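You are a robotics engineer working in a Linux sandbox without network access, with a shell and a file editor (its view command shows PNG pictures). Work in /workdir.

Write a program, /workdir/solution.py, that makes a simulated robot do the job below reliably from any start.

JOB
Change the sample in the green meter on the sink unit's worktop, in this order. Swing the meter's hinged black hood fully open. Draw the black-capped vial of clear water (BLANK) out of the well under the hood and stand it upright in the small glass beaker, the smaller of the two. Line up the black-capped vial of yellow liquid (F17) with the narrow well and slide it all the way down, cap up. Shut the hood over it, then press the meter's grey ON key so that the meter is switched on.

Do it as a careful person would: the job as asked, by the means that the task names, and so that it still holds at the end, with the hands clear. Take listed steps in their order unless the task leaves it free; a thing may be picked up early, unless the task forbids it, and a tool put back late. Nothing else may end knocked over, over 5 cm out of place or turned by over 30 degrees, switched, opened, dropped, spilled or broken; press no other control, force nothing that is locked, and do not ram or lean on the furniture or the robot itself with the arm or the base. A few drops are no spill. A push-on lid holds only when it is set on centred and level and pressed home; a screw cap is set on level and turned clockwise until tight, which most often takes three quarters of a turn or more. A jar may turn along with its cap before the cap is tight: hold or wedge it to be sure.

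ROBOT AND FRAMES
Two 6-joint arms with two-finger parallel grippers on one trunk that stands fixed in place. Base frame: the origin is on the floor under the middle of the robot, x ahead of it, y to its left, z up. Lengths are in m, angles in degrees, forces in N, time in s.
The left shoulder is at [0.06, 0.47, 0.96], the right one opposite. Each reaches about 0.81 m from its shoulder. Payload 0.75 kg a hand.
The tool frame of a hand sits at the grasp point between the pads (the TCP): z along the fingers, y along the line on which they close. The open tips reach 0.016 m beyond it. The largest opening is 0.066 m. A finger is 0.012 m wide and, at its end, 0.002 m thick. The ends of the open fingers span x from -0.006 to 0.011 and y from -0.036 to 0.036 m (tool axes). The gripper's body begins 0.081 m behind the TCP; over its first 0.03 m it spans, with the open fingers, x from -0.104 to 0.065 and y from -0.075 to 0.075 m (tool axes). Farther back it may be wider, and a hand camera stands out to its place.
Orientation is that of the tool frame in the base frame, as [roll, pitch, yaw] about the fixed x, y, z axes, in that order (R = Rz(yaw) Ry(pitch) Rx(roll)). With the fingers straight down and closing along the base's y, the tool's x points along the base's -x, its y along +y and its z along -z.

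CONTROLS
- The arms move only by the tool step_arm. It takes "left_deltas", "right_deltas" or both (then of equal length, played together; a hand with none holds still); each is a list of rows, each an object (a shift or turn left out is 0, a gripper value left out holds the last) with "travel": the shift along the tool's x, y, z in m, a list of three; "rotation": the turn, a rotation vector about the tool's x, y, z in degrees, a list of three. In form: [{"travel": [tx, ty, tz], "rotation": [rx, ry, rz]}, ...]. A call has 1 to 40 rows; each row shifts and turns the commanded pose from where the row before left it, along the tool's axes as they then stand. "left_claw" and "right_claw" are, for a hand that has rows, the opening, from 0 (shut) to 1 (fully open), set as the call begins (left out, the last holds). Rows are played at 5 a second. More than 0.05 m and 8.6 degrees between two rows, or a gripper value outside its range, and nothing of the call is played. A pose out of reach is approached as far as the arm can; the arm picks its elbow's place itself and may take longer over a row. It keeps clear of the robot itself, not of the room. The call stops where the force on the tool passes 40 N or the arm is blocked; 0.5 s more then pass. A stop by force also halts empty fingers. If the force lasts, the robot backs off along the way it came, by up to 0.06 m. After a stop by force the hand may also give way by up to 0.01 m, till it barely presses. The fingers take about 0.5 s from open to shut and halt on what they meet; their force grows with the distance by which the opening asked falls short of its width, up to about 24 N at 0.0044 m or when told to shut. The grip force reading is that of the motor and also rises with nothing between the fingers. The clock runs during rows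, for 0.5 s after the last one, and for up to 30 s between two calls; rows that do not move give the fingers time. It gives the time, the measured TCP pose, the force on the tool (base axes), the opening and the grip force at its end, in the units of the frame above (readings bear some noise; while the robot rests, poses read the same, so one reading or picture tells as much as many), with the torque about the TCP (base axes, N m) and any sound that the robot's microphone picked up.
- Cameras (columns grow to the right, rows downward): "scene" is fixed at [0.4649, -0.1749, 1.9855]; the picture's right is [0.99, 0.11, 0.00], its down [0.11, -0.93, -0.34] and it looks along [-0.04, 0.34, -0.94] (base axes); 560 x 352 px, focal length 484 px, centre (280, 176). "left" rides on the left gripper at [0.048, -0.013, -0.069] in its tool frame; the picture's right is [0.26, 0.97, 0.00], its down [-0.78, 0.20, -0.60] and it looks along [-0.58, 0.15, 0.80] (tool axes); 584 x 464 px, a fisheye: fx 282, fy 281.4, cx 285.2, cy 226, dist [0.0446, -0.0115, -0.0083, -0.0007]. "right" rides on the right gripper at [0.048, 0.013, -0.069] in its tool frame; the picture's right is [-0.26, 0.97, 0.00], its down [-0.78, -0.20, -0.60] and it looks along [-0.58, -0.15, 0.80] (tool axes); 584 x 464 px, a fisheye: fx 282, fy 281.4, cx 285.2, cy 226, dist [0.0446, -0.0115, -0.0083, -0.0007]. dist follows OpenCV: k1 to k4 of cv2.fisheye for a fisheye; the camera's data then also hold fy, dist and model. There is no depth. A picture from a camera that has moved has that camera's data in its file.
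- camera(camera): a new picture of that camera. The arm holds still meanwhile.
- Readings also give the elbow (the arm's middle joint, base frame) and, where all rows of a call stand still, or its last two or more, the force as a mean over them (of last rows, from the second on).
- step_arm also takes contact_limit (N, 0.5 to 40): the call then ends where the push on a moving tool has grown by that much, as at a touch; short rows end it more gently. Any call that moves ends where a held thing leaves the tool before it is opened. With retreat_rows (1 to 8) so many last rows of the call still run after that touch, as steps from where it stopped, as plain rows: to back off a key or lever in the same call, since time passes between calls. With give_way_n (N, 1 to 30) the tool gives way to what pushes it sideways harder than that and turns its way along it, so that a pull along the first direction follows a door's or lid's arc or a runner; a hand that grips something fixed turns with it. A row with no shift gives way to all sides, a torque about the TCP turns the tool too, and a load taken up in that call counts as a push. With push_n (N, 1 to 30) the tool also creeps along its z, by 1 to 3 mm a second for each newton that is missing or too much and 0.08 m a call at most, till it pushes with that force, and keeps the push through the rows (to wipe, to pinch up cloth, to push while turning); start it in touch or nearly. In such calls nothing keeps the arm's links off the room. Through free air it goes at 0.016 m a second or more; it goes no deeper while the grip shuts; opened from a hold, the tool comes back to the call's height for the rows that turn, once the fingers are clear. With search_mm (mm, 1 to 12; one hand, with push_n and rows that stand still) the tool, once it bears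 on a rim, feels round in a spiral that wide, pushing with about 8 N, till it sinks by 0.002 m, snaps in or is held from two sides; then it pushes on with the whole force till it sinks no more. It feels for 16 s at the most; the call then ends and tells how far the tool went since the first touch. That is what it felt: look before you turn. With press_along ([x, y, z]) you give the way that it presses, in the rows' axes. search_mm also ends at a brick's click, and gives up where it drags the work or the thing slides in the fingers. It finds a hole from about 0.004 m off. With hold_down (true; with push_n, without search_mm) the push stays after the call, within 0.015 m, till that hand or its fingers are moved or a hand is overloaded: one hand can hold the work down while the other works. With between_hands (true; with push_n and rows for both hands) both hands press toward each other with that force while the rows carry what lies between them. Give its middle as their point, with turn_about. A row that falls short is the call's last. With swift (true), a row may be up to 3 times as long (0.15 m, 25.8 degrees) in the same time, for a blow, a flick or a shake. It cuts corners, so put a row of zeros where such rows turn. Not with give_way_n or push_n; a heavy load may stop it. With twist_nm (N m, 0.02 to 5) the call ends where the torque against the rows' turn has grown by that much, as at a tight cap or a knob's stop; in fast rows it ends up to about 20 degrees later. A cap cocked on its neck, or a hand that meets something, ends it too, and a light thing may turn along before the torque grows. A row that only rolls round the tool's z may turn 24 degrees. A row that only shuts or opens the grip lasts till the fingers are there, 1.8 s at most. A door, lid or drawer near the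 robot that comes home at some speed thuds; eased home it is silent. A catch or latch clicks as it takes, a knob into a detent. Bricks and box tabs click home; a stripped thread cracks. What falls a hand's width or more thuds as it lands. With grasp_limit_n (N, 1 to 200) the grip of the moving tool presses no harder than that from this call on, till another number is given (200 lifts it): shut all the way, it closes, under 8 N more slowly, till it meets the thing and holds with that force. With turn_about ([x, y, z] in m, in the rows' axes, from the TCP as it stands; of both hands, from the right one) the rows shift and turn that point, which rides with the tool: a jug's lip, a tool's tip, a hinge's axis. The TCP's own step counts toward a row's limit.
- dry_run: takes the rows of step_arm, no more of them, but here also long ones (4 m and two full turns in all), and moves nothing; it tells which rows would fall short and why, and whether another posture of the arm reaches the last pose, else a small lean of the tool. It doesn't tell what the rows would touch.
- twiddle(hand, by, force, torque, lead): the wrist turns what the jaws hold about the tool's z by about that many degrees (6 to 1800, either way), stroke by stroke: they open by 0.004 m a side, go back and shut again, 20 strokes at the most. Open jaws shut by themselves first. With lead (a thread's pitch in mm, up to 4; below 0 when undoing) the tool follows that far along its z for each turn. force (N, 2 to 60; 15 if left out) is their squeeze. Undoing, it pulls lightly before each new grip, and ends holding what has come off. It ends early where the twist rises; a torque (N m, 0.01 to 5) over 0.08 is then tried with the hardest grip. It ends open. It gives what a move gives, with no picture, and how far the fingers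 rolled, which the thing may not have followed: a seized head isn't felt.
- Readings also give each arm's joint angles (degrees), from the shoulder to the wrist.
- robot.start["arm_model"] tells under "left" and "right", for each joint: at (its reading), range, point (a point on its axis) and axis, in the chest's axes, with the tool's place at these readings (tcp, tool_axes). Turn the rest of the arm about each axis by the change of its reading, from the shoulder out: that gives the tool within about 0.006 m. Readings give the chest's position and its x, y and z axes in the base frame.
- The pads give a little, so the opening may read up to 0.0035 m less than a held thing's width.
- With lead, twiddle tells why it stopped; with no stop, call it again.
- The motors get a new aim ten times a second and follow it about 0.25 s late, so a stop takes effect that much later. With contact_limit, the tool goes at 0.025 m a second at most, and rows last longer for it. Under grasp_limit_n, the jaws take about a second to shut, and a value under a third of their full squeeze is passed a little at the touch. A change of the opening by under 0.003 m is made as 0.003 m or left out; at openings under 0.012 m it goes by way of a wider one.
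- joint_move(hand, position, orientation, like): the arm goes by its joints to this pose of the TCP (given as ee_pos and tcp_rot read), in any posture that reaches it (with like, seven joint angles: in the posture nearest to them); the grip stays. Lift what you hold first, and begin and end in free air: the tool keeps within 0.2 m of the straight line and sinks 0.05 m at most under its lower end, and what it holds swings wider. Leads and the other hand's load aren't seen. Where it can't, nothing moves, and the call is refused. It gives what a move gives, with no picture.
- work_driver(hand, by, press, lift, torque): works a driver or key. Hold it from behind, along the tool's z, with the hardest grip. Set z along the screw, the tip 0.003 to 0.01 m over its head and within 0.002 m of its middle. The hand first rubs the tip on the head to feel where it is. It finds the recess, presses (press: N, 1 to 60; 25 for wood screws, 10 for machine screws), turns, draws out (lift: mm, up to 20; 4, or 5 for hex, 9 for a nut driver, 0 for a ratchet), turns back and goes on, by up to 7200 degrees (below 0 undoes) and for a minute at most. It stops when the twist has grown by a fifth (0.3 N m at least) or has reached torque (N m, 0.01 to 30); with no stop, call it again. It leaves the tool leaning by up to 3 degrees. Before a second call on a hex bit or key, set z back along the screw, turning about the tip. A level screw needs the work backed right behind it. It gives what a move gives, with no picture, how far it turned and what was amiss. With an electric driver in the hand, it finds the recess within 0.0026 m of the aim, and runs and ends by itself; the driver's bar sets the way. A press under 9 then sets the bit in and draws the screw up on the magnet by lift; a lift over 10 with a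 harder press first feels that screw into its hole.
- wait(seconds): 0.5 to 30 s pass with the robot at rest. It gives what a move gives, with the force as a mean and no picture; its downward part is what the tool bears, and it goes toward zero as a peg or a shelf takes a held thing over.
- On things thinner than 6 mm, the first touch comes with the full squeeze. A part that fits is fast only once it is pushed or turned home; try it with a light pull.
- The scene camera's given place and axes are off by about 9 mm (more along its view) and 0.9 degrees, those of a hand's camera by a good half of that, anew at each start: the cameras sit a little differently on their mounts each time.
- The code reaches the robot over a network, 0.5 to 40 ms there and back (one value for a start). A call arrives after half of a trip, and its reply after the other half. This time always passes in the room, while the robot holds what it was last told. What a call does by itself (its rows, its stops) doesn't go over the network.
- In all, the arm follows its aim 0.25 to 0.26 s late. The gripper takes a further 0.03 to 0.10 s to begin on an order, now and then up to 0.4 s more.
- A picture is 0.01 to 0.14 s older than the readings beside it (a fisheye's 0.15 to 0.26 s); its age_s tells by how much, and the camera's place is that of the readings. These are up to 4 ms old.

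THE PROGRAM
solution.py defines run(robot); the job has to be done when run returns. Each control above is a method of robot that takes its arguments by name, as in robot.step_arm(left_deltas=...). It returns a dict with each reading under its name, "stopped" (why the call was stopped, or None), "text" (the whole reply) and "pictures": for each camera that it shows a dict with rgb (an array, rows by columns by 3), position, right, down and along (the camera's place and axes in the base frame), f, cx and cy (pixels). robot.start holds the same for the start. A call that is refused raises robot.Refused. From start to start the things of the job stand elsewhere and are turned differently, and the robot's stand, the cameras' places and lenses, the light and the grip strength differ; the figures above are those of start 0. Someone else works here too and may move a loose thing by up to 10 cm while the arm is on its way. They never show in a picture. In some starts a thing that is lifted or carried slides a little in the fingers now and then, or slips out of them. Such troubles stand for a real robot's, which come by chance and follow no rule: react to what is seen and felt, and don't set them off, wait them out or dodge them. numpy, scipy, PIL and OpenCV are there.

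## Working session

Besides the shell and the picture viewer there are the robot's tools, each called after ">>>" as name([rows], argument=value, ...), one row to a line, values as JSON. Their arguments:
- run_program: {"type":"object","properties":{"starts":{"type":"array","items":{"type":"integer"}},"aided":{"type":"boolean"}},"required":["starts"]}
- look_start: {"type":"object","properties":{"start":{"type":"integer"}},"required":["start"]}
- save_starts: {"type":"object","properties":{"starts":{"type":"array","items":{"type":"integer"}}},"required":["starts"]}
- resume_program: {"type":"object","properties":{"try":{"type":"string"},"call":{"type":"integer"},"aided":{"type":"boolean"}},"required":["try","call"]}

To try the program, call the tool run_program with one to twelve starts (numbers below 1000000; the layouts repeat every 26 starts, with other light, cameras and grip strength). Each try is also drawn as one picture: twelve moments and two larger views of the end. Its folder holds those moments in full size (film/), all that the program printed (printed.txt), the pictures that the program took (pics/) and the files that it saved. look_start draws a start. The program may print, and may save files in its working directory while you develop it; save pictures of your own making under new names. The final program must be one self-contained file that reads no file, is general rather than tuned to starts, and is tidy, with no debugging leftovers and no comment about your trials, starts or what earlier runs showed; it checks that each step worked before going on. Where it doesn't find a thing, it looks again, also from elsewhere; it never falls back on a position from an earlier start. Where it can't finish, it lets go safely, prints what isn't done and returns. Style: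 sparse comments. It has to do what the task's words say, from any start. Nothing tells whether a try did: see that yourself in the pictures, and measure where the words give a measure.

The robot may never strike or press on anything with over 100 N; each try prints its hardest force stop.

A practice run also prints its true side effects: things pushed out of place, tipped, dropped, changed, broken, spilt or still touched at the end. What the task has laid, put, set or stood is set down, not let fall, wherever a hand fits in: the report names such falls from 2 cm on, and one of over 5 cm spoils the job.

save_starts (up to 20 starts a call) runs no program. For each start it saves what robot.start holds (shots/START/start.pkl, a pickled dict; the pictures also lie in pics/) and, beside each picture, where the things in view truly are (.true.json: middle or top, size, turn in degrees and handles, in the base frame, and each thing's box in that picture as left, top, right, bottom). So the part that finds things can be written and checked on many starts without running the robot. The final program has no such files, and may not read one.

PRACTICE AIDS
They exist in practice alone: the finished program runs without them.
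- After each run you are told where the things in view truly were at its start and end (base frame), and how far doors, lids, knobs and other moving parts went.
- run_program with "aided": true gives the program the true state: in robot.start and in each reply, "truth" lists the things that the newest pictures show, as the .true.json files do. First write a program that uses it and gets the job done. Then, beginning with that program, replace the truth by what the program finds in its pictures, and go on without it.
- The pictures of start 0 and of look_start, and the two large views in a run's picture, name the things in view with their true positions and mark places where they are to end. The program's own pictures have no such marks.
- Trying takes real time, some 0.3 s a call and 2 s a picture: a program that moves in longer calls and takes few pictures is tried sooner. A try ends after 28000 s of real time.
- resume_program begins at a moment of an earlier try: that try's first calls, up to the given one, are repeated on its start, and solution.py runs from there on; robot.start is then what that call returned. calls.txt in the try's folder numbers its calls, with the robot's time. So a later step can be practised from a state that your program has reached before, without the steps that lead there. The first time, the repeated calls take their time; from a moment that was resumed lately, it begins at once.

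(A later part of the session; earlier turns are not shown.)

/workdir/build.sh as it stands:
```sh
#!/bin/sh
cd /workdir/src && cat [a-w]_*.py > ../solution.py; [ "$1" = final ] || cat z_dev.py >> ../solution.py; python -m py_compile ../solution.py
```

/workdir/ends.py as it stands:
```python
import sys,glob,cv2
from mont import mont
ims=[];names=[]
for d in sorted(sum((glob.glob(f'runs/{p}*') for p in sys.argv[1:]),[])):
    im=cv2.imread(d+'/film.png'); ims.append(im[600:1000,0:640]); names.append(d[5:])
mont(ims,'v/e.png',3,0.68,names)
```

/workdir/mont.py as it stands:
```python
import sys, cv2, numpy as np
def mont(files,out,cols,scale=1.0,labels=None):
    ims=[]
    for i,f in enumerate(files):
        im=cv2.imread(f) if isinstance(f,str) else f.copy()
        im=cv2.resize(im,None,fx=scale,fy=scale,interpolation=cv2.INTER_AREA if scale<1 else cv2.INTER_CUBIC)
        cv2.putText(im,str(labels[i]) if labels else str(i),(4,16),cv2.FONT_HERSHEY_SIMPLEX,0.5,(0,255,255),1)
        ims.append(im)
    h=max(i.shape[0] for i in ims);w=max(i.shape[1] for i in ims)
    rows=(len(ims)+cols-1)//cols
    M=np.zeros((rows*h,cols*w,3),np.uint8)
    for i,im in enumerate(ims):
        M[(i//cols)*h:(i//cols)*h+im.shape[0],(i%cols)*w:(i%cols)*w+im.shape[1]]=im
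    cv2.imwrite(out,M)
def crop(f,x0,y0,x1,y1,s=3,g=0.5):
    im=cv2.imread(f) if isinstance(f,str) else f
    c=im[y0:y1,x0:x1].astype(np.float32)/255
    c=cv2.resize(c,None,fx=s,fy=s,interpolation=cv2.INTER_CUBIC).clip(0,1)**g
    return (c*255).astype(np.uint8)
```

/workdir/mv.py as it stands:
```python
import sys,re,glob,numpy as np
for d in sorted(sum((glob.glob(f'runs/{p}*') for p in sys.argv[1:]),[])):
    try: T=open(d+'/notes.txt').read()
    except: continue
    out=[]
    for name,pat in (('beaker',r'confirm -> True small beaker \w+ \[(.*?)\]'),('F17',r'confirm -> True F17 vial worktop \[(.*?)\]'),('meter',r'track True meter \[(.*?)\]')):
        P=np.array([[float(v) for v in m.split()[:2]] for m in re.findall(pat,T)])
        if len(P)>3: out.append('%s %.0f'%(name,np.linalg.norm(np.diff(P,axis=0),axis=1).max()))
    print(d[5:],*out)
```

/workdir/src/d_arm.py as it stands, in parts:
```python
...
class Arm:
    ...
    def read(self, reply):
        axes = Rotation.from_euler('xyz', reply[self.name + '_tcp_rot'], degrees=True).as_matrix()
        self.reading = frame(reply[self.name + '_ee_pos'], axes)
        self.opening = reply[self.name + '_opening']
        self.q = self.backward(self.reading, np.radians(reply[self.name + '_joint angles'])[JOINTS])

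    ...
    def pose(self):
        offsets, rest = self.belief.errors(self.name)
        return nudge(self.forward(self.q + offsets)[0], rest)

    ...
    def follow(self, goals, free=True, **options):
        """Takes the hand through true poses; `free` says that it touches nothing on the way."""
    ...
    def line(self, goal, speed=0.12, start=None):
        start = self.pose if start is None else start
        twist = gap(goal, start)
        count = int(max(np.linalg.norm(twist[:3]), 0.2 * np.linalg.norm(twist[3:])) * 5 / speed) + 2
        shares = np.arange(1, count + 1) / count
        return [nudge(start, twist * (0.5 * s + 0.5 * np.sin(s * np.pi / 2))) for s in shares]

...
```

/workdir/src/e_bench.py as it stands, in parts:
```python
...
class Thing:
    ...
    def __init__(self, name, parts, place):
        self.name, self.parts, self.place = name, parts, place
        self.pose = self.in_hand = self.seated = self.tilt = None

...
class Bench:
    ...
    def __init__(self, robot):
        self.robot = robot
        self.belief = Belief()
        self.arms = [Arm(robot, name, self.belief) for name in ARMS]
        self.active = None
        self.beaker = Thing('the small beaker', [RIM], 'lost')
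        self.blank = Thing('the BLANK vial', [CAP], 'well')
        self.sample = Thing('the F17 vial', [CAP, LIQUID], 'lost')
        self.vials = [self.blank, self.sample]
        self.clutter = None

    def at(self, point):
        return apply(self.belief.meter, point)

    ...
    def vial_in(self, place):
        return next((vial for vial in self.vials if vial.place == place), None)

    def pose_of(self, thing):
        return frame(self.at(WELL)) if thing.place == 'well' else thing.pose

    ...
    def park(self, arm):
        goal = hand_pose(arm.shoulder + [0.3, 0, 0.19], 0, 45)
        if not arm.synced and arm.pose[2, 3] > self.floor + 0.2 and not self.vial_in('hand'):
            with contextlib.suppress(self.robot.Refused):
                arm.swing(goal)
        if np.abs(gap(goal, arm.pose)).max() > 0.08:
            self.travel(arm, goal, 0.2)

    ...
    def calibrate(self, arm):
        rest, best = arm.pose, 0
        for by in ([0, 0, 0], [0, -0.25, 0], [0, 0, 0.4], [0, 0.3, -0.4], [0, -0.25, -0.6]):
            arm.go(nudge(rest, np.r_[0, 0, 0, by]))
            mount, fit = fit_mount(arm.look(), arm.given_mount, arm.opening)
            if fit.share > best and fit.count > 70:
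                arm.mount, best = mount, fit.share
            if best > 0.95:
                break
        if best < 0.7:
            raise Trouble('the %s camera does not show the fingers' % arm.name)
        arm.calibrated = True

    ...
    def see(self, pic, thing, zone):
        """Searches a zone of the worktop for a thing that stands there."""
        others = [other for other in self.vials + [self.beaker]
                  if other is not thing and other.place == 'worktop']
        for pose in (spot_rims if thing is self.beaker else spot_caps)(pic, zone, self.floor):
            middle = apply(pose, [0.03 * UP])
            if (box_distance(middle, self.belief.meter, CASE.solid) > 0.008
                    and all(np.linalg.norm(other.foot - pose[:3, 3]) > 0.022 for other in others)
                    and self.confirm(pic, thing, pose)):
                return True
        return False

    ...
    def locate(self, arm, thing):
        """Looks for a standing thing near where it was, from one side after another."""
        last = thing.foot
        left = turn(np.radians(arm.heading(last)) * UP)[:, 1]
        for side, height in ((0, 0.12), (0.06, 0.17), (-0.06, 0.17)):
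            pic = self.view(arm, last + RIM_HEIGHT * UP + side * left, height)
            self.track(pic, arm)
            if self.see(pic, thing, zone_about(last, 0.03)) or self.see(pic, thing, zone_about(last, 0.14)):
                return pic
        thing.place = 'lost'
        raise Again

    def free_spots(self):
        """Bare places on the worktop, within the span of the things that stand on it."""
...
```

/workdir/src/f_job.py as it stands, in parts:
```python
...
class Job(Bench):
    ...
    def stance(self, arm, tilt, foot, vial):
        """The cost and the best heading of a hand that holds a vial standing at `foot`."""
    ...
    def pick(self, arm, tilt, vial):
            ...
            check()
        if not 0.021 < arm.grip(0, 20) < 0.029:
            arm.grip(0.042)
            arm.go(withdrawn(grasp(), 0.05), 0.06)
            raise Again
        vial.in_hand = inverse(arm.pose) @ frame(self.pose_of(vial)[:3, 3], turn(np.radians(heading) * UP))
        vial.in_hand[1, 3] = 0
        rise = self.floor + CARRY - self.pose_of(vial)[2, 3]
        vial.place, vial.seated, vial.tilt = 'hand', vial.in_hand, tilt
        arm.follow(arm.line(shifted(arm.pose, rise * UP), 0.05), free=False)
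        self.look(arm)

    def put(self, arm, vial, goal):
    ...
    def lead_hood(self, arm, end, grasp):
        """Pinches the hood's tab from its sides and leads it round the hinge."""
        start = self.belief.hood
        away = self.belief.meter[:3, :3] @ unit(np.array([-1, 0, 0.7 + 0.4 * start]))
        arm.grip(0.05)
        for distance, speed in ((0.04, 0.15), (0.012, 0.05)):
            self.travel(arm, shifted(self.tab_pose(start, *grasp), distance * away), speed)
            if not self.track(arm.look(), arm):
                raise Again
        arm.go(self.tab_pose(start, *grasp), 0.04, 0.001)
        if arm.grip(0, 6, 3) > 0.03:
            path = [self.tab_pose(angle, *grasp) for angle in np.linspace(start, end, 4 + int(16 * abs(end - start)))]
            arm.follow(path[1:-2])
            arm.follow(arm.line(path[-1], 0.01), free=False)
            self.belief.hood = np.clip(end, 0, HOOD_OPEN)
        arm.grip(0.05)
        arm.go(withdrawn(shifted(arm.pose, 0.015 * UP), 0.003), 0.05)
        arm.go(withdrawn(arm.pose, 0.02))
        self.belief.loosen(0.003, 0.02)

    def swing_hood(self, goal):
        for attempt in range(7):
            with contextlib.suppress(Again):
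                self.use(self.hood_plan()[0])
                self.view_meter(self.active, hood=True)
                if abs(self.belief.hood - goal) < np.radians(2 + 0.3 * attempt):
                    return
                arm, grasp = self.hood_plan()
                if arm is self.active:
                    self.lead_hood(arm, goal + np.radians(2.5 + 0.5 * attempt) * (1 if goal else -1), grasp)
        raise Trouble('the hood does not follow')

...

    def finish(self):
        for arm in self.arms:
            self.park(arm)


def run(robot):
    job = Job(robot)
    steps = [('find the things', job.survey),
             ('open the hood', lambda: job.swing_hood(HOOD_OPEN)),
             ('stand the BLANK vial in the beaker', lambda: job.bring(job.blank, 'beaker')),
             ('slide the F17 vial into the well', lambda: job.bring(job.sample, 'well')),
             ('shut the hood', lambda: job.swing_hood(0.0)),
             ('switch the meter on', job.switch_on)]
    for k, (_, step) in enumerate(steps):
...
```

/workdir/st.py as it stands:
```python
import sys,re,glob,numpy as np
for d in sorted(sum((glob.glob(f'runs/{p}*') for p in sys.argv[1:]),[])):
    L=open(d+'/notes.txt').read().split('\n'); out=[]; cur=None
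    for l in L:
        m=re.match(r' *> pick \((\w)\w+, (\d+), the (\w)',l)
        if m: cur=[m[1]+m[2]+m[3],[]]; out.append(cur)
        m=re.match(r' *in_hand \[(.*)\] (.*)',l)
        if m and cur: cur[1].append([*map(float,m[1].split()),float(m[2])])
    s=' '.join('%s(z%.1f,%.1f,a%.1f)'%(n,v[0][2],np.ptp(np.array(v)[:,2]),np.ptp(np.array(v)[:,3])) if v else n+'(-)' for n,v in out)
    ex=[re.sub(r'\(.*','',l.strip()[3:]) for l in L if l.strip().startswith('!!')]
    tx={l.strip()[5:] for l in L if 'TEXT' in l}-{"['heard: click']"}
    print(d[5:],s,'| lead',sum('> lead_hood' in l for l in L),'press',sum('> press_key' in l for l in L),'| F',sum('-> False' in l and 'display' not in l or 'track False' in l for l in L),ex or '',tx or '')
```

```bash
cd /workdir && python st.py 016 017
```

```text
016_start125 l35B(z69.7,0.2,a0.4) r35B(z67.6,0.3,a0.5) r40F(z67.1,0.3,a0.2) l35F(z67.6,1.1,a1.2) | lead 2 press 1 | F 13 ['put Again'] 
017_start106 l40B(z68.0,1.0,a2.0) r35F(z66.0,0.3,a0.4) l35F(z67.6,0.3,a0.4) | lead 2 press 1 | F 6  {"['heard: thud']"}
017_start110 l45B(z69.0,0.0,a0.0) r35B(z67.9,0.7,a1.3) r45F(z67.9,0.9,a1.2) l45F(z67.3,0.1,a0.2) | lead 2 press 1 | F 6  {"['heard: thud']"}
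017_start119 l35B(z69.2,0.7,a1.6) r35B(z69.2,0.1,a0.3) l35F(z69.2,0.4,a0.6) | lead 2 press 1 | F 3  {"['heard: thud']"}
017_start120 l30B(z70.2,0.4,a0.6) r50B(z68.8,0.8,a0.4) | lead 1 press 0 | F 126 ['put Again', 'put Again', 'put Again', 'put Again', 'put Again', 'put Again', 'put Again', 'put Again', 'put Again', 'put Again', 'put Again', 'put Again', 'put Again', 'put Again', 'put Again', 'put Again', 'put Again', 'put Again', 'put Again', 'put Again', 'put Again', 'bring Trouble'] 
017_start127 l30B(z68.3,0.2,a0.5) r30B(z69.2,0.3,a0.5) l35F(z67.7,0.1,a0.4) | lead 2 press 2 | F 7 ['press_key Again'] {"['heard: thud']"}
017_start132 l40B(z69.4,0.1,a0.3) r40F(z69.0,0.2,a0.4) l35F(z68.9,0.1,a0.4) | lead 2 press 1 | F 0  {"['heard: thud']"}
017_start135 l45B(z68.7,0.2,a0.3) r50F(-) r30F(z67.3,0.4,a0.3) l40F(z69.9,0.0,a0.4) | lead 2 press 1 | F 4 ['pick Again'] {"['heard: thud']"}
017_start138 l40B(z66.8,0.2,a0.7) l40F(z69.1,3.2,a6.0) | lead 2 press 1 | F 4 ['put Again'] {"['heard: thud']"}
```

```bash
cd /workdir && grep -B14 -A14 '!! pick' runs/017_start135/notes.txt | sed 's/ dq .*//' | cut -c1-170; echo; grep -B32 -A3 '!! put' runs/017_start138/notes.txt | grep -v "^ *true\|^ *pic" | sed 's/ dq .*//' | cut -c1-170
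```

```text
      fit pic26 [57, 33, 19, 19, 28, 29, 8] [97, 33, 19, 19, 33, 41, 10] 0.77 sur 0 x [ 0.02 -0.55 -0.21  0.6  -0.42 -2.12 -7.37] err [0.64 0.38 0.5  2.38 1.95 2.25 6.16]
    track True meter [426.54  47.31 910.29  -0.83] hood 98.7
        fit pic26 [29, 6] [31, 19] 0.70 x [-0.2   0.96 -0.76 -0.   -0.   -0.  ] err [0.47 0.4  0.93 0.   0.   0.  ]
      confirm -> True F17 vial worktop [ 457.7 -103.   909.5]
    see -> True F17 vial worktop [ 457.7 -103.   909.5]
  plan -> (right, 50, (well, None)) F17 vial worktop [ 457.7 -103.   909.5]
  > pick (right, 50, the F17 vial)  #66
    grip (0.042,) 0.0422 0.0
    mv r 7 [ 452.3 -145.3 1019. ] miss [-0.53  0.51 -2.24 -0.79  0.34  0.02] F [-3.2, 0.2, 3.7] op 0.0422 
      true [('hood', [0.551, 0.049, 1.01], 98.6), ('vial', [0.387, -0.102, 0.948], 0), ('beaker', [0.384, -0.101, 0.946], 0), ('vial', [0.458, -0.1, 0.945], 0), ('meter',
    pic 27 right
      fit pic27 [18, 24] [37, 52] 0.47 x [-0.53  1.24  1.46  0.    0.    0.  ] err [0.15 0.64 0.37 0.   0.   0.  ]
    confirm -> False F17 vial worktop [ 457.7 -103.   909.5]
    mv r 2 [ 451.3 -152.9 1025.4] miss [ 1.79 -1.26 -1.11 -0.08 -0.06  0.23] F [12.5, 6.5, -3.4] op 0.0422 
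    !! pick Again()
  > refresh ()  #70
      true [('hood', [0.551, 0.049, 1.01], 98.6), ('vial', [0.387, -0.102, 0.948], 0), ('beaker', [0.384, -0.101, 0.946], 0), ('vial', [0.458, -0.1, 0.945], 0), ('meter',
    pic 28 None
        fit pic28 [48, 18, 20, 20, 16, 18, 0] [48, 18, 20, 20, 25, 19, 0] 0.93 sur 0 x [ 0.2  -0.07  0.05  0.07  0.21  0.06 -0.42] err [5.85 3.78 1.62 4.45 6.83 1.71 9.62
      track True meter [426.54  47.31 910.29  -0.83] hood 98.7
    see_meter -> True
        fit pic28 [21] [24] 0.88 x [-0.34 -0.27 -0.15  0.   -0.    0.  ] err [0.65 0.66 1.98 0.   0.   0.  ]
      confirm -> True small beaker worktop [ 383.4 -101.1  910.1]
    see -> True small beaker worktop [ 383.4 -101.1  910.1]
        fit pic28 [22] [24] 0.92 x [-0.2  -0.18 -0.07 -0.    0.    0.  ] err [0.55 0.62 1.99 0.   0.   0.  ]
      confirm -> True F17 vial worktop [ 457.5 -102.2  910.2]
    see -> True F17 vial worktop [ 457.5 -102.2  910.2]
  plan -> (right, 30, (worktop, [443.6 -43.  910.3])) F17 vial worktop [ 457.7 -103.   909.5]
  > locate (right, the F17 vial)  #71

      fit pic30 [21, 43] [42, 75] 0.55 x [ -1.94  -0.31  -2.68   1.83 -18.46  -0.  ] err [0.48 0.16 0.31 2.7  4.7  0.  ]
      fit pic30 [8, 24] [53, 71] 0.26 x [-0.86 -0.04 -0.38 -5.28  7.79  0.  ] err [ 0.94  0.3   0.24  6.94 22.53  0.  ]
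    in_hand [ 5.2  0.4 67.3] 38.6
      fit pic30 [57, 0, 0, 0, 48, 48, 8] [65, 0, 0, 0, 55, 51, 8] 0.90 sur 0 x [ 0.03  0.   -0.32 -0.39 -0.61  0.25 -4.92] err [0.3  0.15 0.11 1.37 2.47 1.87 5.15]
    track True meter [476.15 184.54 911.13  -0.63] hood 99.7
    mv l 2 [ 531.2  182.7 1043.9] miss [-0.47 -0.57 -0.15 -0.14  0.04 -0.18] F [-12.0, 7.8, -5.1] op 0.0254 
      fit pic31 [21, 48] [42, 76] 0.58 x [-0.79 -0.23  0.56  2.35 -7.08 -0.  ] err [0.37 0.14 0.24 2.7  3.75 0.  ]
      fit pic31 [9, 48] [47, 73] 0.47 x [ -2.72  -0.24   3.23   4.38 -52.38   0.  ] err [0.32 0.17 0.2  3.45 3.97 0.  ]
      fit pic31 [21, 49] [42, 76] 0.59 x [-0.81 -0.24 -3.42  2.37 -7.33 -0.  ] err [0.36 0.14 0.24 2.69 3.72 0.  ]
      fit pic31 [3, 27] [55, 65] 0.25 x [-0.85 -0.13 -1.15  0.12 -8.55  0.  ] err [ 0.93  0.28  0.26  6.88 22.39  0.  ]
    in_hand [ 6.   0.7 66.6] 38.1
      fit pic31 [63, 0, 0, 0, 51, 54, 7] [69, 0, 0, 0, 59, 55, 9] 0.91 sur 0 x [-0.1   0.21 -0.36 -0.23  0.7  -0.08 -9.52] err [0.22 0.12 0.08 1.21 1.97 1.57 4.77]
    track True meter [476.51 184.26 910.92  -0.62] hood 99.7
    mv l 4 [ 532.4  182.2 1033.1] miss [ 0.04 -0.77  5.76 -0.58 -0.64  0.2 ] F [1.2, -0.9, 10.6] op 0.0254 
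      fit pic32 [19, 51] [44, 77] 0.58 x [-1.01 -0.22  0.67  1.51 11.7  -0.  ] err [0.41 0.14 0.28 2.81 4.3  0.  ]
      fit pic32 [13, 52] [49, 75] 0.52 x [ -2.53  -0.28   2.83   5.91 -31.54   0.  ] err [0.32 0.16 0.22 3.26 3.9  0.  ]
      fit pic32 [20, 52] [44, 77] 0.60 x [-1.21 -0.24 -3.18  1.49  9.47 -0.  ] err [0.39 0.14 0.27 2.82 4.09 0.  ]
      fit pic32 [2, 17] [54, 60] 0.17 x [ -0.62  -0.2   -0.2    8.33 -44.57   0.  ] err [ 1.17  0.28  0.39  5.76 18.05  0.  ]
    in_hand [ 7.2  0.9 65.9] 38.7
    mv l 4 [ 533.5  181.8 1028.3] miss [ 1.74 -2.1  11.09 -1.14 -1.29  0.22] F [7.1, -6.1, 15.6] op 0.0254 
      fit pic33 [21, 53] [42, 80] 0.61 x [-0.23 -0.02  0.13  6.58 73.36 -0.  ] err [0.34 0.14 0.23 2.74 3.85 0.  ]
      fit pic33 [9, 54] [49, 78] 0.50 x [-2.99 -0.31  2.53 14.75 11.12  0.  ] err [0.31 0.16 0.21 3.38 4.03 0.  ]
      fit pic33 [20, 56] [42, 81] 0.62 x [-0.76 -0.09 -3.5   7.12 67.82 -0.  ] err [0.43 0.15 0.3  2.84 4.8  0.  ]
      fit pic33 [3, 26] [51, 73] 0.23 x [ 0.02 -0.15  0.9  15.01  0.9   0.  ] err [0.65 0.25 0.33 5.1  8.7  0.  ]
    in_hand [ 8.1  1.  65.9] 42.6
    mv l 3 [ 533.8  181.8 1050.2] miss [ 0.47 -0.02  0.21 -0.22  0.03  0.16] F [16.6, -10.6, 2.1] op 0.0254 
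    !! put Again()
  > refresh ()  #81
```

```bash
cd /workdir && python - <<'EOF'
p='src/e_bench.py'; s=open(p).read()
s=s.replace("""        self.clutter = None

""","""        self.clutter = None
        self.decoys = []

""",1)
s=s.replace("""        if best < 0.7:
            raise Trouble""","""        if best < 0.85:
            raise Trouble""")
s=s.replace("""        others = [other for other in self.vials + [self.beaker]
                  if other is not thing and other.place == 'worktop']
""","""        taken = [other.foot for other in self.vials + [self.beaker] if other is not thing and other.place == 'worktop']
        taken += [] if pic.from_hand else self.decoys
""")
s=s.replace("""and all(np.linalg.norm(other.foot - pose[:3, 3]) > 0.022 for other in others)""","""and all(np.linalg.norm(foot - pose[:3, 3]) > 0.022 for foot in taken)""")
s=s.replace("""        thing.place = 'lost'
        raise Again
""","""        thing.place = 'lost'
        self.decoys.append(last)
        raise Again
""")
open(p,'w').write(s)

p='src/f_job.py'; s=open(p).read()
s=s.replace("""            arm.follow(arm.line(path[-1], 0.01), free=False)""","""            arm.follow(arm.line(path[-1], 0.006), free=False)""")
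s=s.replace("""                    self.lead_hood(arm, goal + np.radians(2.5 + 0.5 * attempt) * (1 if goal else -1), grasp)""",
"""                    self.lead_hood(arm, goal + np.radians(3 + 0.5 * attempt) * (1 if goal else -1), grasp)""")
s=s.replace("""np.radians(2 + 0.3 * attempt)""","""np.radians((2 if goal else 1.2) + 0.4 * attempt)""")
s=s.replace("""    def finish(self):
        for arm in self.arms:
            self.park(arm)
""","""    def finish(self):
        \"\"\"Sets down what is still held and takes the hands away.\"\"\"
        vial, arm = self.vial_in('hand'), self.active
        if vial:
            spots = sorted(self.free_spots(), key=lambda spot: self.stance(arm, vial.tilt, spot, vial)[0])
            for goal in [('worktop', spot) for spot in spots[:3]] + [vial.origin]:
                if vial.place == 'hand':
                    with contextlib.suppress(Trouble, Again, self.robot.Refused):
                        self.put(arm, vial, goal)
        for arm in self.arms:
            with contextlib.suppress(Again, self.robot.Refused):
                self.park(arm)
""")
s=s.replace("""        vial.place, vial.seated, vial.tilt = 'hand', vial.in_hand, tilt
""","""        vial.origin = vial.place, self.pose_of(vial)[:3, 3]
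        vial.place, vial.seated, vial.tilt = 'hand', vial.in_hand, tilt
""")
open(p,'w').write(s)
p='src/e_bench.py'; s=open(p).read()
s=s.replace("self.pose = self.in_hand = self.seated = self.tilt = None","self.pose = self.origin = self.in_hand = self.seated = self.tilt = None")
open(p,'w').write(s)
EOF
./build.sh && echo ok
```

```text
ok
```

>>> run_program(starts=[209])

```text
start 209: the program ran to its end; ended at 186 s after 124 calls; force stops 0; side effects: none; picture: runs/020_start209/film.png
truly, at the start (base frame, m): meter hood middle [0.481, 0.3, 0.99], turned to -0.0 degrees (shut 0.0, open 100.0); small beaker middle [0.338, 0.051, 0.946], turned 11.0 degrees; sample vial middle [0.463, 0.15, 0.945], turned 90.0 degrees; meter power key middle [0.348, 0.32, 0.963], slid to -0.0 (shut 0.0, open 0.002); meter read key middle [0.348, 0.28, 0.963], slid to -0.0 (shut 0.0, open 0.002); turbidity meter middle [0.43, 0.3, 0.936], turned 0.0 degrees; vial cap middle [0.463, 0.15, 0.977], turned 90.0 degrees; sponge middle [0.4, -0.15, 0.926]
truly, at the end (base frame, m): meter hood middle [0.481, 0.3, 0.99], turned to -0.0 degrees (shut 0.0, open 100.0); sample vial middle [0.339, 0.048, 0.948], turned 57.0 degrees; small beaker middle [0.338, 0.05, 0.946], turned 11.0 degrees; meter power key middle [0.349, 0.32, 0.963], slid to -0.0 (shut 0.0, open 0.002); meter read key middle [0.348, 0.28, 0.963], slid to -0.0 (shut 0.0, open 0.002); turbidity meter middle [0.431, 0.3, 0.936], turned 0.0 degrees; sponge middle [0.4, -0.15, 0.926]; tap spout middle [0.75, -0.502, 1.182], turned to 0.0 degrees (shut 0.0, open 60.0)
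truly, parts that move: meter hood turns from 0 (shut) to 100 (open) degrees: -0 at the start, -0 to 100 on the way, -0 at the end; meter power key slides from 0 (shut) to 2 (open) mm: -0 at the start, -0 to 2 on the way, -0 at the end; meter read key slides from 0 (shut) to 2 (open) mm: -0 at the start, -0 to -0 on the way, -0 at the end; tap spout turns from 0 (shut) to 60 (open) degrees: 0 at the start, 0 to 0 on the way, 0 at the end; second sink unit drawer slides from 0 (shut) to 475 (open) mm: 0 at the start, 0 to 0 on the way, 0 at the end; top sink unit drawer slides from 0 (shut) to 475 (open) mm: 0 at the start, 0 to 0 on the way, 0 at the end
```

>>> run_program(starts=[246,251,252,253,254,256,258,259,261,275])

```text
start 246: the program ran to its end; ended at 185 s after 121 calls; force stops 0; side effects: none; picture: runs/021_start246/film.png
truly, at the start (base frame, m): meter hood middle [0.518, -0.121, 0.99], turned to -0.0 degrees (shut 0.0, open 100.0); small beaker middle [0.413, -0.273, 0.946], turned -17.0 degrees; sample vial middle [0.5, -0.271, 0.945], turned 90.0 degrees; meter well top [0.52, -0.121, 0.922], turned 0.0 degrees; meter power key middle [0.385, -0.101, 0.963], slid to -0.0 (shut 0.0, open 0.002); meter read key middle [0.385, -0.141, 0.963], slid to -0.0 (shut 0.0, open 0.002); vial cap middle [0.5, -0.271, 0.977], turned 90.0 degrees; sponge middle [0.4, -0.5, 0.926]; turbidity meter middle [0.467, -0.121, 0.936], turned 0.0 degrees; dish cloth middle [0.534, 0.403, 0.851], its own corners [[0.665, 0.279, 0.851], [0.662, 0.517, 0.853], [0.419, 0.518, 0.851], [0.422, 0.281, 0.852]], 100% lying open; waste jug middle [0.66, -0.471, 0.982], turned 100.0 degrees
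truly, at the end (base frame, m): meter hood middle [0.518, -0.121, 0.99], turned to 0.0 degrees (shut 0.0, open 100.0); sample vial middle [0.416, -0.27, 0.948], turned 82.0 degrees; small beaker middle [0.413, -0.272, 0.946], turned -16.0 degrees; meter well top [0.52, -0.121, 0.922], turned 0.0 degrees; meter power key middle [0.385, -0.102, 0.963], slid to -0.0 (shut 0.0, open 0.002); sponge middle [0.4, -0.5, 0.926]; vial cap middle [0.416, -0.27, 0.98], turned 82.0 degrees; waste jug middle [0.66, -0.471, 0.982], turned 100.0 degrees; dish cloth middle [0.534, 0.403, 0.851], its own corners [[0.665, 0.279, 0.851], [0.662, 0.517, 0.853], [0.419, 0.518, 0.851], [0.422, 0.281, 0.852]], 100% lying open; meter read key middle [0.385, -0.142, 0.963], slid to -0.0 (shut 0.0, open 0.002); turbidity meter middle [0.468, -0.121, 0.936], turned 0.0 degrees
truly, parts that move: meter hood turns from 0 (shut) to 100 (open) degrees: -0 at the start, -0 to 100 on the way, 0 at the end; meter power key slides from 0 (shut) to 2 (open) mm: -0 at the start, -0 to 2 on the way, -0 at the end; meter read key slides from 0 (shut) to 2 (open) mm: -0 at the start, -0 to -0 on the way, -0 at the end; top sink unit drawer slides from 0 (shut) to 475 (open) mm: 0 at the start, 0 to 0 on the way, 0 at the end; second sink unit drawer slides from 0 (shut) to 475 (open) mm: 0 at the start, 0 to 0 on the way, 0 at the end

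start 251: the program ran to its end; ended at 180 s after 121 calls; force stops 0; side effects: none; picture: runs/021_start251/film.png
truly, at the start (base frame, m): meter hood middle [0.55, 0.2, 0.99], turned to -0.0 degrees (shut 0.0, open 100.0); small beaker middle [0.39, -0.019, 0.946], turned -155.0 degrees; sample vial middle [0.532, 0.05, 0.945], turned 90.0 degrees; meter power key middle [0.417, 0.22, 0.963], slid to -0.0 (shut 0.0, open 0.002); meter read key middle [0.417, 0.18, 0.963], slid to -0.0 (shut 0.0, open 0.002); turbidity meter middle [0.499, 0.2, 0.936], turned 0.0 degrees; sponge middle [0.4, -0.25, 0.926]; vial cap middle [0.532, 0.05, 0.977], turned 90.0 degrees
truly, at the end (base frame, m): meter hood middle [0.55, 0.2, 0.99], turned to -0.0 degrees (shut 0.0, open 100.0); sample vial middle [0.39, -0.023, 0.948], turned 62.0 degrees; small beaker middle [0.39, -0.02, 0.946], turned -155.0 degrees; meter power key middle [0.417, 0.22, 0.963], slid to -0.0 (shut 0.0, open 0.002); sponge middle [0.4, -0.25, 0.926]; meter read key middle [0.417, 0.18, 0.963], slid to -0.0 (shut 0.0, open 0.002); turbidity meter middle [0.5, 0.2, 0.936], turned 0.0 degrees; dish cloth middle [0.534, 0.653, 0.851], its own corners [[0.665, 0.529, 0.851], [0.662, 0.767, 0.853], [0.419, 0.768, 0.851], [0.422, 0.531, 0.852]], 100% lying open; tap spout middle [0.75, -0.602, 1.182], turned to 0.0 degrees (shut 0.0, open 60.0)
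truly, parts that move: meter hood turns from 0 (shut) to 100 (open) degrees: -0 at the start, -0 to 100 on the way, -0 at the end; meter power key slides from 0 (shut) to 2 (open) mm: -0 at the start, -0 to 2 on the way, -0 at the end; meter read key slides from 0 (shut) to 2 (open) mm: -0 at the start, -0 to -0 on the way, -0 at the end; tap spout turns from 0 (shut) to 60 (open) degrees: 0 at the start, 0 to 0 on the way, 0 at the end; top sink unit drawer slides from 0 (shut) to 475 (open) mm: 0 at the start, 0 to 0 on the way, 0 at the end; second sink unit drawer slides from 0 (shut) to 475 (open) mm: 0 at the start, 0 to 0 on the way, 0 at the end

start 252: the program ran to its end; ended at 185 s after 125 calls; force stops 0; side effects: none; picture: runs/021_start252/film.png
truly, at the start (base frame, m): meter hood middle [0.568, 0.295, 0.99], turned to -0.0 degrees (shut 0.0, open 100.0); small beaker middle [0.419, 0.023, 0.946], turned -138.0 degrees; sample vial middle [0.55, 0.145, 0.945], turned 90.0 degrees; meter power key middle [0.435, 0.315, 0.963], slid to -0.0 (shut 0.0, open 0.002); meter read key middle [0.435, 0.275, 0.963], slid to -0.0 (shut 0.0, open 0.002); turbidity meter middle [0.517, 0.295, 0.936], turned 0.0 degrees; vial cap middle [0.55, 0.145, 0.977], turned 90.0 degrees; sponge middle [0.45, -0.2, 0.926]
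truly, at the end (base frame, m): meter hood middle [0.568, 0.295, 0.99], turned to -0.0 degrees (shut 0.0, open 100.0); sample vial middle [0.419, 0.02, 0.948], turned 57.0 degrees; small beaker middle [0.419, 0.023, 0.946], turned -138.0 degrees; meter power key middle [0.436, 0.317, 0.963], slid to -0.0 (shut 0.0, open 0.002); meter read key middle [0.435, 0.277, 0.963], slid to -0.0 (shut 0.0, open 0.002); turbidity meter middle [0.518, 0.296, 0.936], turned -1.0 degrees; sponge middle [0.45, -0.2, 0.926]; dish cloth middle [0.584, 0.703, 0.851], its own corners [[0.715, 0.579, 0.851], [0.712, 0.817, 0.853], [0.469, 0.818, 0.851], [0.472, 0.581, 0.852]], 100% lying open
truly, parts that move: meter hood turns from 0 (shut) to 100 (open) degrees: -0 at the start, -0 to 100 on the way, -0 at the end; meter power key slides from 0 (shut) to 2 (open) mm: -0 at the start, -0 to 2 on the way, -0 at the end; meter read key slides from 0 (shut) to 2 (open) mm: -0 at the start, -0 to -0 on the way, -0 at the end; tap spout turns from 0 (shut) to 60 (open) degrees: 0 at the start, 0 to 0 on the way, 0 at the end; top sink unit drawer slides from 0 (shut) to 475 (open) mm: 0 at the start, 0 to 0 on the way, 0 at the end; second sink unit drawer slides from 0 (shut) to 475 (open) mm: 0 at the start, 0 to 0 on the way, 0 at the end

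start 253: the program ran to its end; ended at 189 s after 124 calls; force stops 0; side effects: none; picture: runs/021_start253/film.png
truly, at the start (base frame, m): meter hood middle [0.441, 0.2, 0.99], turned to -0.0 degrees (shut 0.0, open 100.0); small beaker middle [0.352, -0.035, 0.946], turned 94.0 degrees; sample vial middle [0.423, 0.05, 0.945], turned 90.0 degrees; meter power key middle [0.308, 0.22, 0.963], slid to -0.0 (shut 0.0, open 0.002); meter read key middle [0.308, 0.18, 0.963], slid to -0.0 (shut 0.0, open 0.002); turbidity meter middle [0.39, 0.2, 0.936], turned 0.0 degrees; vial cap middle [0.423, 0.05, 0.977], turned 90.0 degrees; sponge middle [0.4, -0.25, 0.926]
truly, at the end (base frame, m): meter hood middle [0.441, 0.2, 0.99], turned to -0.0 degrees (shut 0.0, open 100.0); sample vial middle [0.353, -0.039, 0.948], turned 77.0 degrees; small beaker middle [0.352, -0.036, 0.946], turned 93.0 degrees; meter power key middle [0.308, 0.22, 0.963], slid to -0.0 (shut 0.0, open 0.002); sponge middle [0.4, -0.25, 0.926]; turbidity meter middle [0.391, 0.2, 0.936], turned 0.0 degrees; meter read key middle [0.308, 0.18, 0.963], slid to -0.0 (shut 0.0, open 0.002); dish cloth middle [0.534, 0.653, 0.851], its own corners [[0.665, 0.529, 0.851], [0.662, 0.767, 0.853], [0.419, 0.768, 0.851], [0.422, 0.531, 0.852]], 100% lying open; tap spout middle [0.75, -0.602, 1.182], turned to 0.0 degrees (shut 0.0, open 60.0); waste jug middle [0.583, -0.15, 0.982], turned 100.0 degrees; jar lid middle [0.743, 0.37, 0.966], turned 90.0 degrees
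truly, parts that move: meter hood turns from 0 (shut) to 100 (open) degrees: -0 at the start, -0 to 100 on the way, -0 at the end; meter power key slides from 0 (shut) to 2 (open) mm: -0 at the start, -0 to 2 on the way, -0 at the end; meter read key slides from 0 (shut) to 2 (open) mm: -0 at the start, -0 to -0 on the way, -0 at the end; tap spout turns from 0 (shut) to 60 (open) degrees: 0 at the start, 0 to 0 on the way, 0 at the end; top sink unit drawer slides from 0 (shut) to 475 (open) mm: 0 at the start, 0 to 0 on the way, 0 at the end; second sink unit drawer slides from 0 (shut) to 475 (open) mm: 0 at the start, 0 to 0 on the way, 0 at the end

start 254: the program ran to its end; ended at 191 s after 128 calls; force stops 0; side effects: none; picture: runs/021_start254/film.png
truly, at the start (base frame, m): meter hood middle [0.518, 0.209, 0.99], turned to -0.0 degrees (shut 0.0, open 100.0); small beaker middle [0.37, -0.058, 0.946], turned -47.0 degrees; sample vial middle [0.5, 0.059, 0.945], turned 90.0 degrees; meter power key middle [0.385, 0.229, 0.963], slid to -0.0 (shut 0.0, open 0.002); meter read key middle [0.385, 0.189, 0.963], slid to -0.0 (shut 0.0, open 0.002); turbidity meter middle [0.467, 0.209, 0.936], turned 0.0 degrees; vial cap middle [0.5, 0.059, 0.977], turned 90.0 degrees; sponge middle [0.4, -0.15, 0.926]
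truly, at the end (base frame, m): meter hood middle [0.519, 0.211, 0.99], turned to -0.0 degrees (shut 0.0, open 100.0); small beaker middle [0.373, -0.06, 0.946], turned -52.0 degrees; meter power key middle [0.387, 0.235, 0.963], slid to -0.0 (shut 0.0, open 0.002); meter read key middle [0.386, 0.195, 0.963], slid to -0.0 (shut 0.0, open 0.002); turbidity meter middle [0.469, 0.212, 0.936], turned -2.0 degrees; sponge middle [0.4, -0.15, 0.926]; tap spout middle [0.75, -0.502, 1.182], turned to 0.0 degrees (shut 0.0, open 60.0); vial cap middle [0.378, -0.062, 0.98], turned 58.0 degrees
truly, parts that move: meter hood turns from 0 (shut) to 100 (open) degrees: -0 at the start, -0 to 100 on the way, -0 at the end; meter power key slides from 0 (shut) to 2 (open) mm: -0 at the start, -0 to 2 on the way, -0 at the end; meter read key slides from 0 (shut) to 2 (open) mm: -0 at the start, -0 to -0 on the way, -0 at the end; tap spout turns from 0 (shut) to 60 (open) degrees: 0 at the start, 0 to 0 on the way, 0 at the end; top sink unit drawer slides from 0 (shut) to 475 (open) mm: 0 at the start, 0 to 0 on the way, 0 at the end; second sink unit drawer slides from 0 (shut) to 475 (open) mm: 0 at the start, 0 to 0 on the way, 0 at the end

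start 256: the program ran to its end; ended at 188 s after 121 calls; force stops 0; side effects: none; picture: runs/021_start256/film.png
truly, at the start (base frame, m): meter hood middle [0.518, 0.159, 0.99], turned to -0.0 degrees (shut 0.0, open 100.0); small beaker middle [0.344, -0.054, 0.946], turned -119.0 degrees; sample vial middle [0.5, 0.009, 0.945], turned 90.0 degrees; meter well top [0.52, 0.159, 0.922], turned 0.0 degrees; meter power key middle [0.385, 0.179, 0.963], slid to -0.0 (shut 0.0, open 0.002); meter read key middle [0.385, 0.139, 0.963], slid to -0.0 (shut 0.0, open 0.002); turbidity meter middle [0.467, 0.159, 0.936], turned 0.0 degrees; sponge middle [0.4, -0.2, 0.926]; vial cap middle [0.5, 0.009, 0.977], turned 90.0 degrees
truly, at the end (base frame, m): meter hood middle [0.518, 0.159, 0.99], turned to 0.1 degrees (shut 0.0, open 100.0); sample vial middle [0.345, -0.059, 0.948], turned 77.0 degrees; small beaker middle [0.344, -0.054, 0.946], turned -117.0 degrees; meter power key middle [0.385, 0.179, 0.963], slid to -0.0 (shut 0.0, open 0.002); sponge middle [0.4, -0.2, 0.926]; meter read key middle [0.385, 0.139, 0.963], slid to -0.0 (shut 0.0, open 0.002); turbidity meter middle [0.468, 0.159, 0.936], turned 0.0 degrees; tap spout middle [0.75, -0.552, 1.182], turned to 0.0 degrees (shut 0.0, open 60.0); dish cloth middle [0.534, 0.703, 0.851], its own corners [[0.665, 0.579, 0.851], [0.662, 0.817, 0.853], [0.419, 0.818, 0.851], [0.422, 0.581, 0.852]], 100% lying open; waste jug middle [0.66, -0.191, 0.982], turned 100.0 degrees; vial cap middle [0.345, -0.059, 0.98], turned 77.0 degrees
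truly, parts that move: meter hood turns from 0 (shut) to 100 (open) degrees: -0 at the start, -0 to 100 on the way, 0.1 at the end; meter power key slides from 0 (shut) to 2 (open) mm: -0 at the start, -0 to 2 on the way, -0 at the end; meter read key slides from 0 (shut) to 2 (open) mm: -0 at the start, -0 to -0 on the way, -0 at the end; tap spout turns from 0 (shut) to 60 (open) degrees: 0 at the start, 0 to 0 on the way, 0 at the end; top sink unit drawer slides from 0 (shut) to 475 (open) mm: 0 at the start, 0 to 0 on the way, 0 at the end; second sink unit drawer slides from 0 (shut) to 475 (open) mm: 0 at the start, 0 to 0 on the way, 0 at the end

start 258: the program ran to its end; ended at 172 s after 118 calls; force stops 0; side effects: none; picture: runs/021_start258/film.png
truly, at the start (base frame, m): meter hood middle [0.518, 0.208, 0.99], turned to -0.0 degrees (shut 0.0, open 100.0); small beaker middle [0.392, 0.066, 0.946], turned 117.0 degrees; sample vial middle [0.5, 0.058, 0.945], turned 90.0 degrees; meter power key middle [0.385, 0.228, 0.963], slid to -0.0 (shut 0.0, open 0.002); meter read key middle [0.385, 0.188, 0.963], slid to -0.0 (shut 0.0, open 0.002); turbidity meter middle [0.467, 0.208, 0.936], turned 0.0 degrees; vial cap middle [0.5, 0.058, 0.977], turned 90.0 degrees; sponge middle [0.4, -0.2, 0.926]
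truly, at the end (base frame, m): meter hood middle [0.518, 0.209, 0.99], turned to 0.0 degrees (shut 0.0, open 100.0); sample vial middle [0.396, 0.065, 0.948], turned 66.0 degrees; small beaker middle [0.392, 0.066, 0.946], turned 115.0 degrees; meter power key middle [0.386, 0.231, 0.963], slid to -0.0 (shut 0.0, open 0.002); meter read key middle [0.385, 0.191, 0.963], slid to -0.0 (shut 0.0, open 0.002); sponge middle [0.4, -0.2, 0.926]; turbidity meter middle [0.468, 0.21, 0.936], turned -1.0 degrees; tap spout middle [0.75, -0.552, 1.182], turned to 0.0 degrees (shut 0.0, open 60.0); dish cloth middle [0.534, 0.703, 0.851], its own corners [[0.665, 0.579, 0.851], [0.662, 0.817, 0.853], [0.419, 0.818, 0.851], [0.422, 0.581, 0.852]], 100% lying open; vial cap middle [0.396, 0.065, 0.98], turned 66.0 degrees
truly, parts that move: meter hood turns from 0 (shut) to 100 (open) degrees: -0 at the start, -0 to 100 on the way, 0 at the end; meter power key slides from 0 (shut) to 2 (open) mm: -0 at the start, -0 to 2 on the way, -0 at the end; meter read key slides from 0 (shut) to 2 (open) mm: -0 at the start, -0 to -0 on the way, -0 at the end; tap spout turns from 0 (shut) to 60 (open) degrees: 0 at the start, 0 to 0 on the way, 0 at the end; top sink unit drawer slides from 0 (shut) to 475 (open) mm: 0 at the start, 0 to 0 on the way, 0 at the end; second sink unit drawer slides from 0 (shut) to 475 (open) mm: 0 at the start, 0 to 0 on the way, 0 at the end

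start 259: the program ran to its end; ended at 185 s after 125 calls; force stops 0; side effects: none; picture: runs/021_start259/film.png
truly, at the start (base frame, m): meter hood middle [0.483, 0.3, 0.99], turned to -0.0 degrees (shut 0.0, open 100.0); small beaker middle [0.415, -0.002, 0.946], turned 63.0 degrees; sample vial middle [0.465, 0.15, 0.945], turned 90.0 degrees; meter power key middle [0.35, 0.32, 0.963], slid to -0.0 (shut 0.0, open 0.002); meter read key middle [0.35, 0.28, 0.963], slid to -0.0 (shut 0.0, open 0.002); turbidity meter middle [0.432, 0.3, 0.936], turned 0.0 degrees; vial cap middle [0.465, 0.15, 0.977], turned 90.0 degrees; sponge middle [0.4, -0.15, 0.926]
truly, at the end (base frame, m): meter hood middle [0.483, 0.301, 0.99], turned to -0.0 degrees (shut 0.0, open 100.0); sample vial middle [0.416, -0.002, 0.948], turned 58.0 degrees; small beaker middle [0.415, -0.002, 0.946], turned 63.0 degrees; meter power key middle [0.351, 0.322, 0.963], slid to -0.0 (shut 0.0, open 0.002); meter read key middle [0.35, 0.282, 0.963], slid to -0.0 (shut 0.0, open 0.002); turbidity meter middle [0.433, 0.301, 0.936], turned -1.0 degrees; sponge middle [0.4, -0.15, 0.926]; tap spout middle [0.75, -0.502, 1.182], turned to 0.0 degrees (shut 0.0, open 60.0); dish cloth middle [0.534, 0.753, 0.851], its own corners [[0.665, 0.629, 0.851], [0.662, 0.867, 0.853], [0.419, 0.868, 0.851], [0.422, 0.631, 0.852]], 100% lying open
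truly, parts that move: meter hood turns from 0 (shut) to 100 (open) degrees: -0 at the start, -0 to 100 on the way, -0 at the end; meter power key slides from 0 (shut) to 2 (open) mm: -0 at the start, -0 to 2 on the way, -0 at the end; meter read key slides from 0 (shut) to 2 (open) mm: -0 at the start, -0 to -0 on the way, -0 at the end; tap spout turns from 0 (shut) to 60 (open) degrees: 0 at the start, 0 to 0 on the way, 0 at the end; top sink unit drawer slides from 0 (shut) to 475 (open) mm: 0 at the start, 0 to 0 on the way, 0 at the end; second sink unit drawer slides from 0 (shut) to 475 (open) mm: 0 at the start, 0 to 0 on the way, 0 at the end

start 261: the program ran to its end; ended at 180 s after 121 calls; force stops 0; side effects: none; picture: runs/021_start261/film.png
truly, at the start (base frame, m): meter hood middle [0.481, 0.3, 0.99], turned to -0.0 degrees (shut 0.0, open 100.0); small beaker middle [0.338, 0.051, 0.946], turned 11.0 degrees; sample vial middle [0.463, 0.15, 0.945], turned 90.0 degrees; meter power key middle [0.348, 0.32, 0.963], slid to -0.0 (shut 0.0, open 0.002); meter read key middle [0.348, 0.28, 0.963], slid to -0.0 (shut 0.0, open 0.002); turbidity meter middle [0.43, 0.3, 0.936], turned 0.0 degrees; vial cap middle [0.463, 0.15, 0.977], turned 90.0 degrees; sponge middle [0.4, -0.15, 0.926]
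truly, at the end (base frame, m): meter hood middle [0.482, 0.3, 0.99], turned to -0.0 degrees (shut 0.0, open 100.0); sample vial middle [0.341, 0.051, 0.948], turned 56.0 degrees; small beaker middle [0.339, 0.052, 0.946], turned 11.0 degrees; meter power key middle [0.349, 0.32, 0.963], slid to -0.0 (shut 0.0, open 0.002); meter read key middle [0.349, 0.28, 0.963], slid to -0.0 (shut 0.0, open 0.002); turbidity meter middle [0.432, 0.3, 0.936], turned 0.0 degrees; sponge middle [0.4, -0.15, 0.926]; tap spout middle [0.75, -0.502, 1.182], turned to 0.0 degrees (shut 0.0, open 60.0)
truly, parts that move: meter hood turns from 0 (shut) to 100 (open) degrees: -0 at the start, -0 to 100 on the way, -0 at the end; meter power key slides from 0 (shut) to 2 (open) mm: -0 at the start, -0 to 2 on the way, -0 at the end; meter read key slides from 0 (shut) to 2 (open) mm: -0 at the start, -0 to -0 on the way, -0 at the end; tap spout turns from 0 (shut) to 60 (open) degrees: 0 at the start, 0 to 0 on the way, 0 at the end; top sink unit drawer slides from 0 (shut) to 475 (open) mm: 0 at the start, 0 to 0 on the way, 0 at the end; second sink unit drawer slides from 0 (shut) to 475 (open) mm: 0 at the start, 0 to 0 on the way, 0 at the end

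start 275: the program ran to its end; ended at 235 s after 157 calls; force stops 0; side effects: none; picture: runs/021_start275/film.png
truly, at the start (base frame, m): meter hood middle [0.518, 0.251, 0.99], turned to -0.0 degrees (shut 0.0, open 100.0); small beaker middle [0.516, -0.092, 0.946], turned -70.0 degrees; sample vial middle [0.5, 0.101, 0.945], turned 90.0 degrees; meter power key middle [0.385, 0.271, 0.963], slid to -0.0 (shut 0.0, open 0.002); meter read key middle [0.385, 0.231, 0.963], slid to -0.0 (shut 0.0, open 0.002); turbidity meter middle [0.467, 0.251, 0.936], turned 0.0 degrees; vial cap middle [0.5, 0.101, 0.977], turned 90.0 degrees; top sink unit drawer middle [0.525, 0.278, 0.787], slid to 0.0 (shut 0.0, open 0.475); sponge middle [0.4, -0.1, 0.926]
truly, at the end (base frame, m): meter hood middle [0.518, 0.253, 0.99], turned to -0.0 degrees (shut 0.0, open 100.0); sample vial middle [0.518, -0.091, 0.948], turned 47.0 degrees; small beaker middle [0.516, -0.092, 0.946], turned -70.0 degrees; meter power key middle [0.386, 0.275, 0.963], slid to -0.0 (shut 0.0, open 0.002); meter read key middle [0.386, 0.235, 0.963], slid to -0.0 (shut 0.0, open 0.002); turbidity meter middle [0.468, 0.254, 0.936], turned -1.0 degrees; tap spout middle [0.75, -0.452, 1.182], turned to 0.0 degrees (shut 0.0, open 60.0); spray bottle trigger middle [0.566, -0.833, 1.135], turned to -0.0 degrees (shut 0.0, open 20.0); sponge middle [0.4, -0.1, 0.926]; top sink unit drawer middle [0.525, 0.278, 0.787], slid to 0.0 (shut 0.0, open 0.475); vial cap middle [0.518, -0.091, 0.98], turned 47.0 degrees
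truly, parts that move: meter hood turns from 0 (shut) to 100 (open) degrees: -0 at the start, -0 to 100 on the way, -0 at the end; meter power key slides from 0 (shut) to 2 (open) mm: -0 at the start, -0 to 2 on the way, -0 at the end; meter read key slides from 0 (shut) to 2 (open) mm: -0 at the start, -0 to -0 on the way, -0 at the end; top sink unit drawer slides from 0 (shut) to 475 (open) mm: 0 at the start, 0 to 0 on the way, 0 at the end; tap spout turns from 0 (shut) to 60 (open) degrees: 0 at the start, 0 to 0 on the way, 0 at the end; second sink unit drawer slides from 0 (shut) to 475 (open) mm: 0 at the start, 0 to 0 on the way, 0 at the end; spray bottle trigger turns from 0 (shut) to 20 (open) degrees: -0 at the start, -0 to -0 on the way, -0 at the end
```

```bash
cd /workdir && python st.py 020 021; cat runs/02[01]*/printed.txt; python ends.py 020 021; python mv.py 020 021 | paste - - -
```

```text
020_start209 l30B(z69.4,0.2,a1.3) l30F(z68.7,0.2,a0.6) | lead 2 press 1 | F 1  
021_start246 r30B(z68.3,0.4,a1.3) r30F(z65.5,0.1,a0.1) | lead 2 press 1 | F 3  {"['heard: thud']"}
021_start251 l35B(z68.3,0.2,a0.4) l40F(z67.1,0.2,a0.3) | lead 2 press 1 | F 3  
021_start252 l30B(z70.4,0.1,a0.5) l35F(z69.7,0.1,a0.4) | lead 2 press 1 | F 1  
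021_start253 l35B(z68.7,0.1,a0.2) l30F(z68.5,0.3,a0.1) | lead 2 press 1 | F 1  
021_start254 l40B(z68.1,0.7,a1.9) l35F(z68.5,0.3,a0.1) | lead 2 press 1 | F 4  
021_start256 l35B(z68.5,0.3,a0.4) l45F(z68.3,0.2,a0.2) | lead 2 press 1 | F 0  
021_start258 l30B(z68.9,0.2,a0.4) l35F(z69.2,0.2,a0.5) | lead 2 press 1 | F 0  {"['heard: thud']"}
021_start259 l35B(z68.1,0.7,a1.1) l30F(z68.5,0.1,a0.3) | lead 2 press 1 | F 4  
021_start261 l30B(z64.6,0.1,a0.4) l30F(z67.3,0.2,a0.2) | lead 2 press 1 | F 1  
021_start275 l30B(z66.7,0.2,a0.7) r40B(z69.5,0.1,a0.2) l35F(z67.6,0.1,a0.2) | lead 2 press 1 | F 4  
020_start209 beaker 10 F17 10 meter 10	021_start246 beaker 13 F17 14 meter 8	021_start251 beaker 6 F17 6 meter 4
021_start252 beaker 12 F17 13 meter 13	021_start253 beaker 2 F17 1 meter 5	021_start254 beaker 7 F17 4 meter 5
021_start256 beaker 10 F17 9 meter 5	021_start258 beaker 18 F17 18 meter 13	021_start259 beaker 8 F17 8 meter 6
021_start261 beaker 13 F17 14 meter 9	021_start275 beaker 12 F17 7 meter 4	
```

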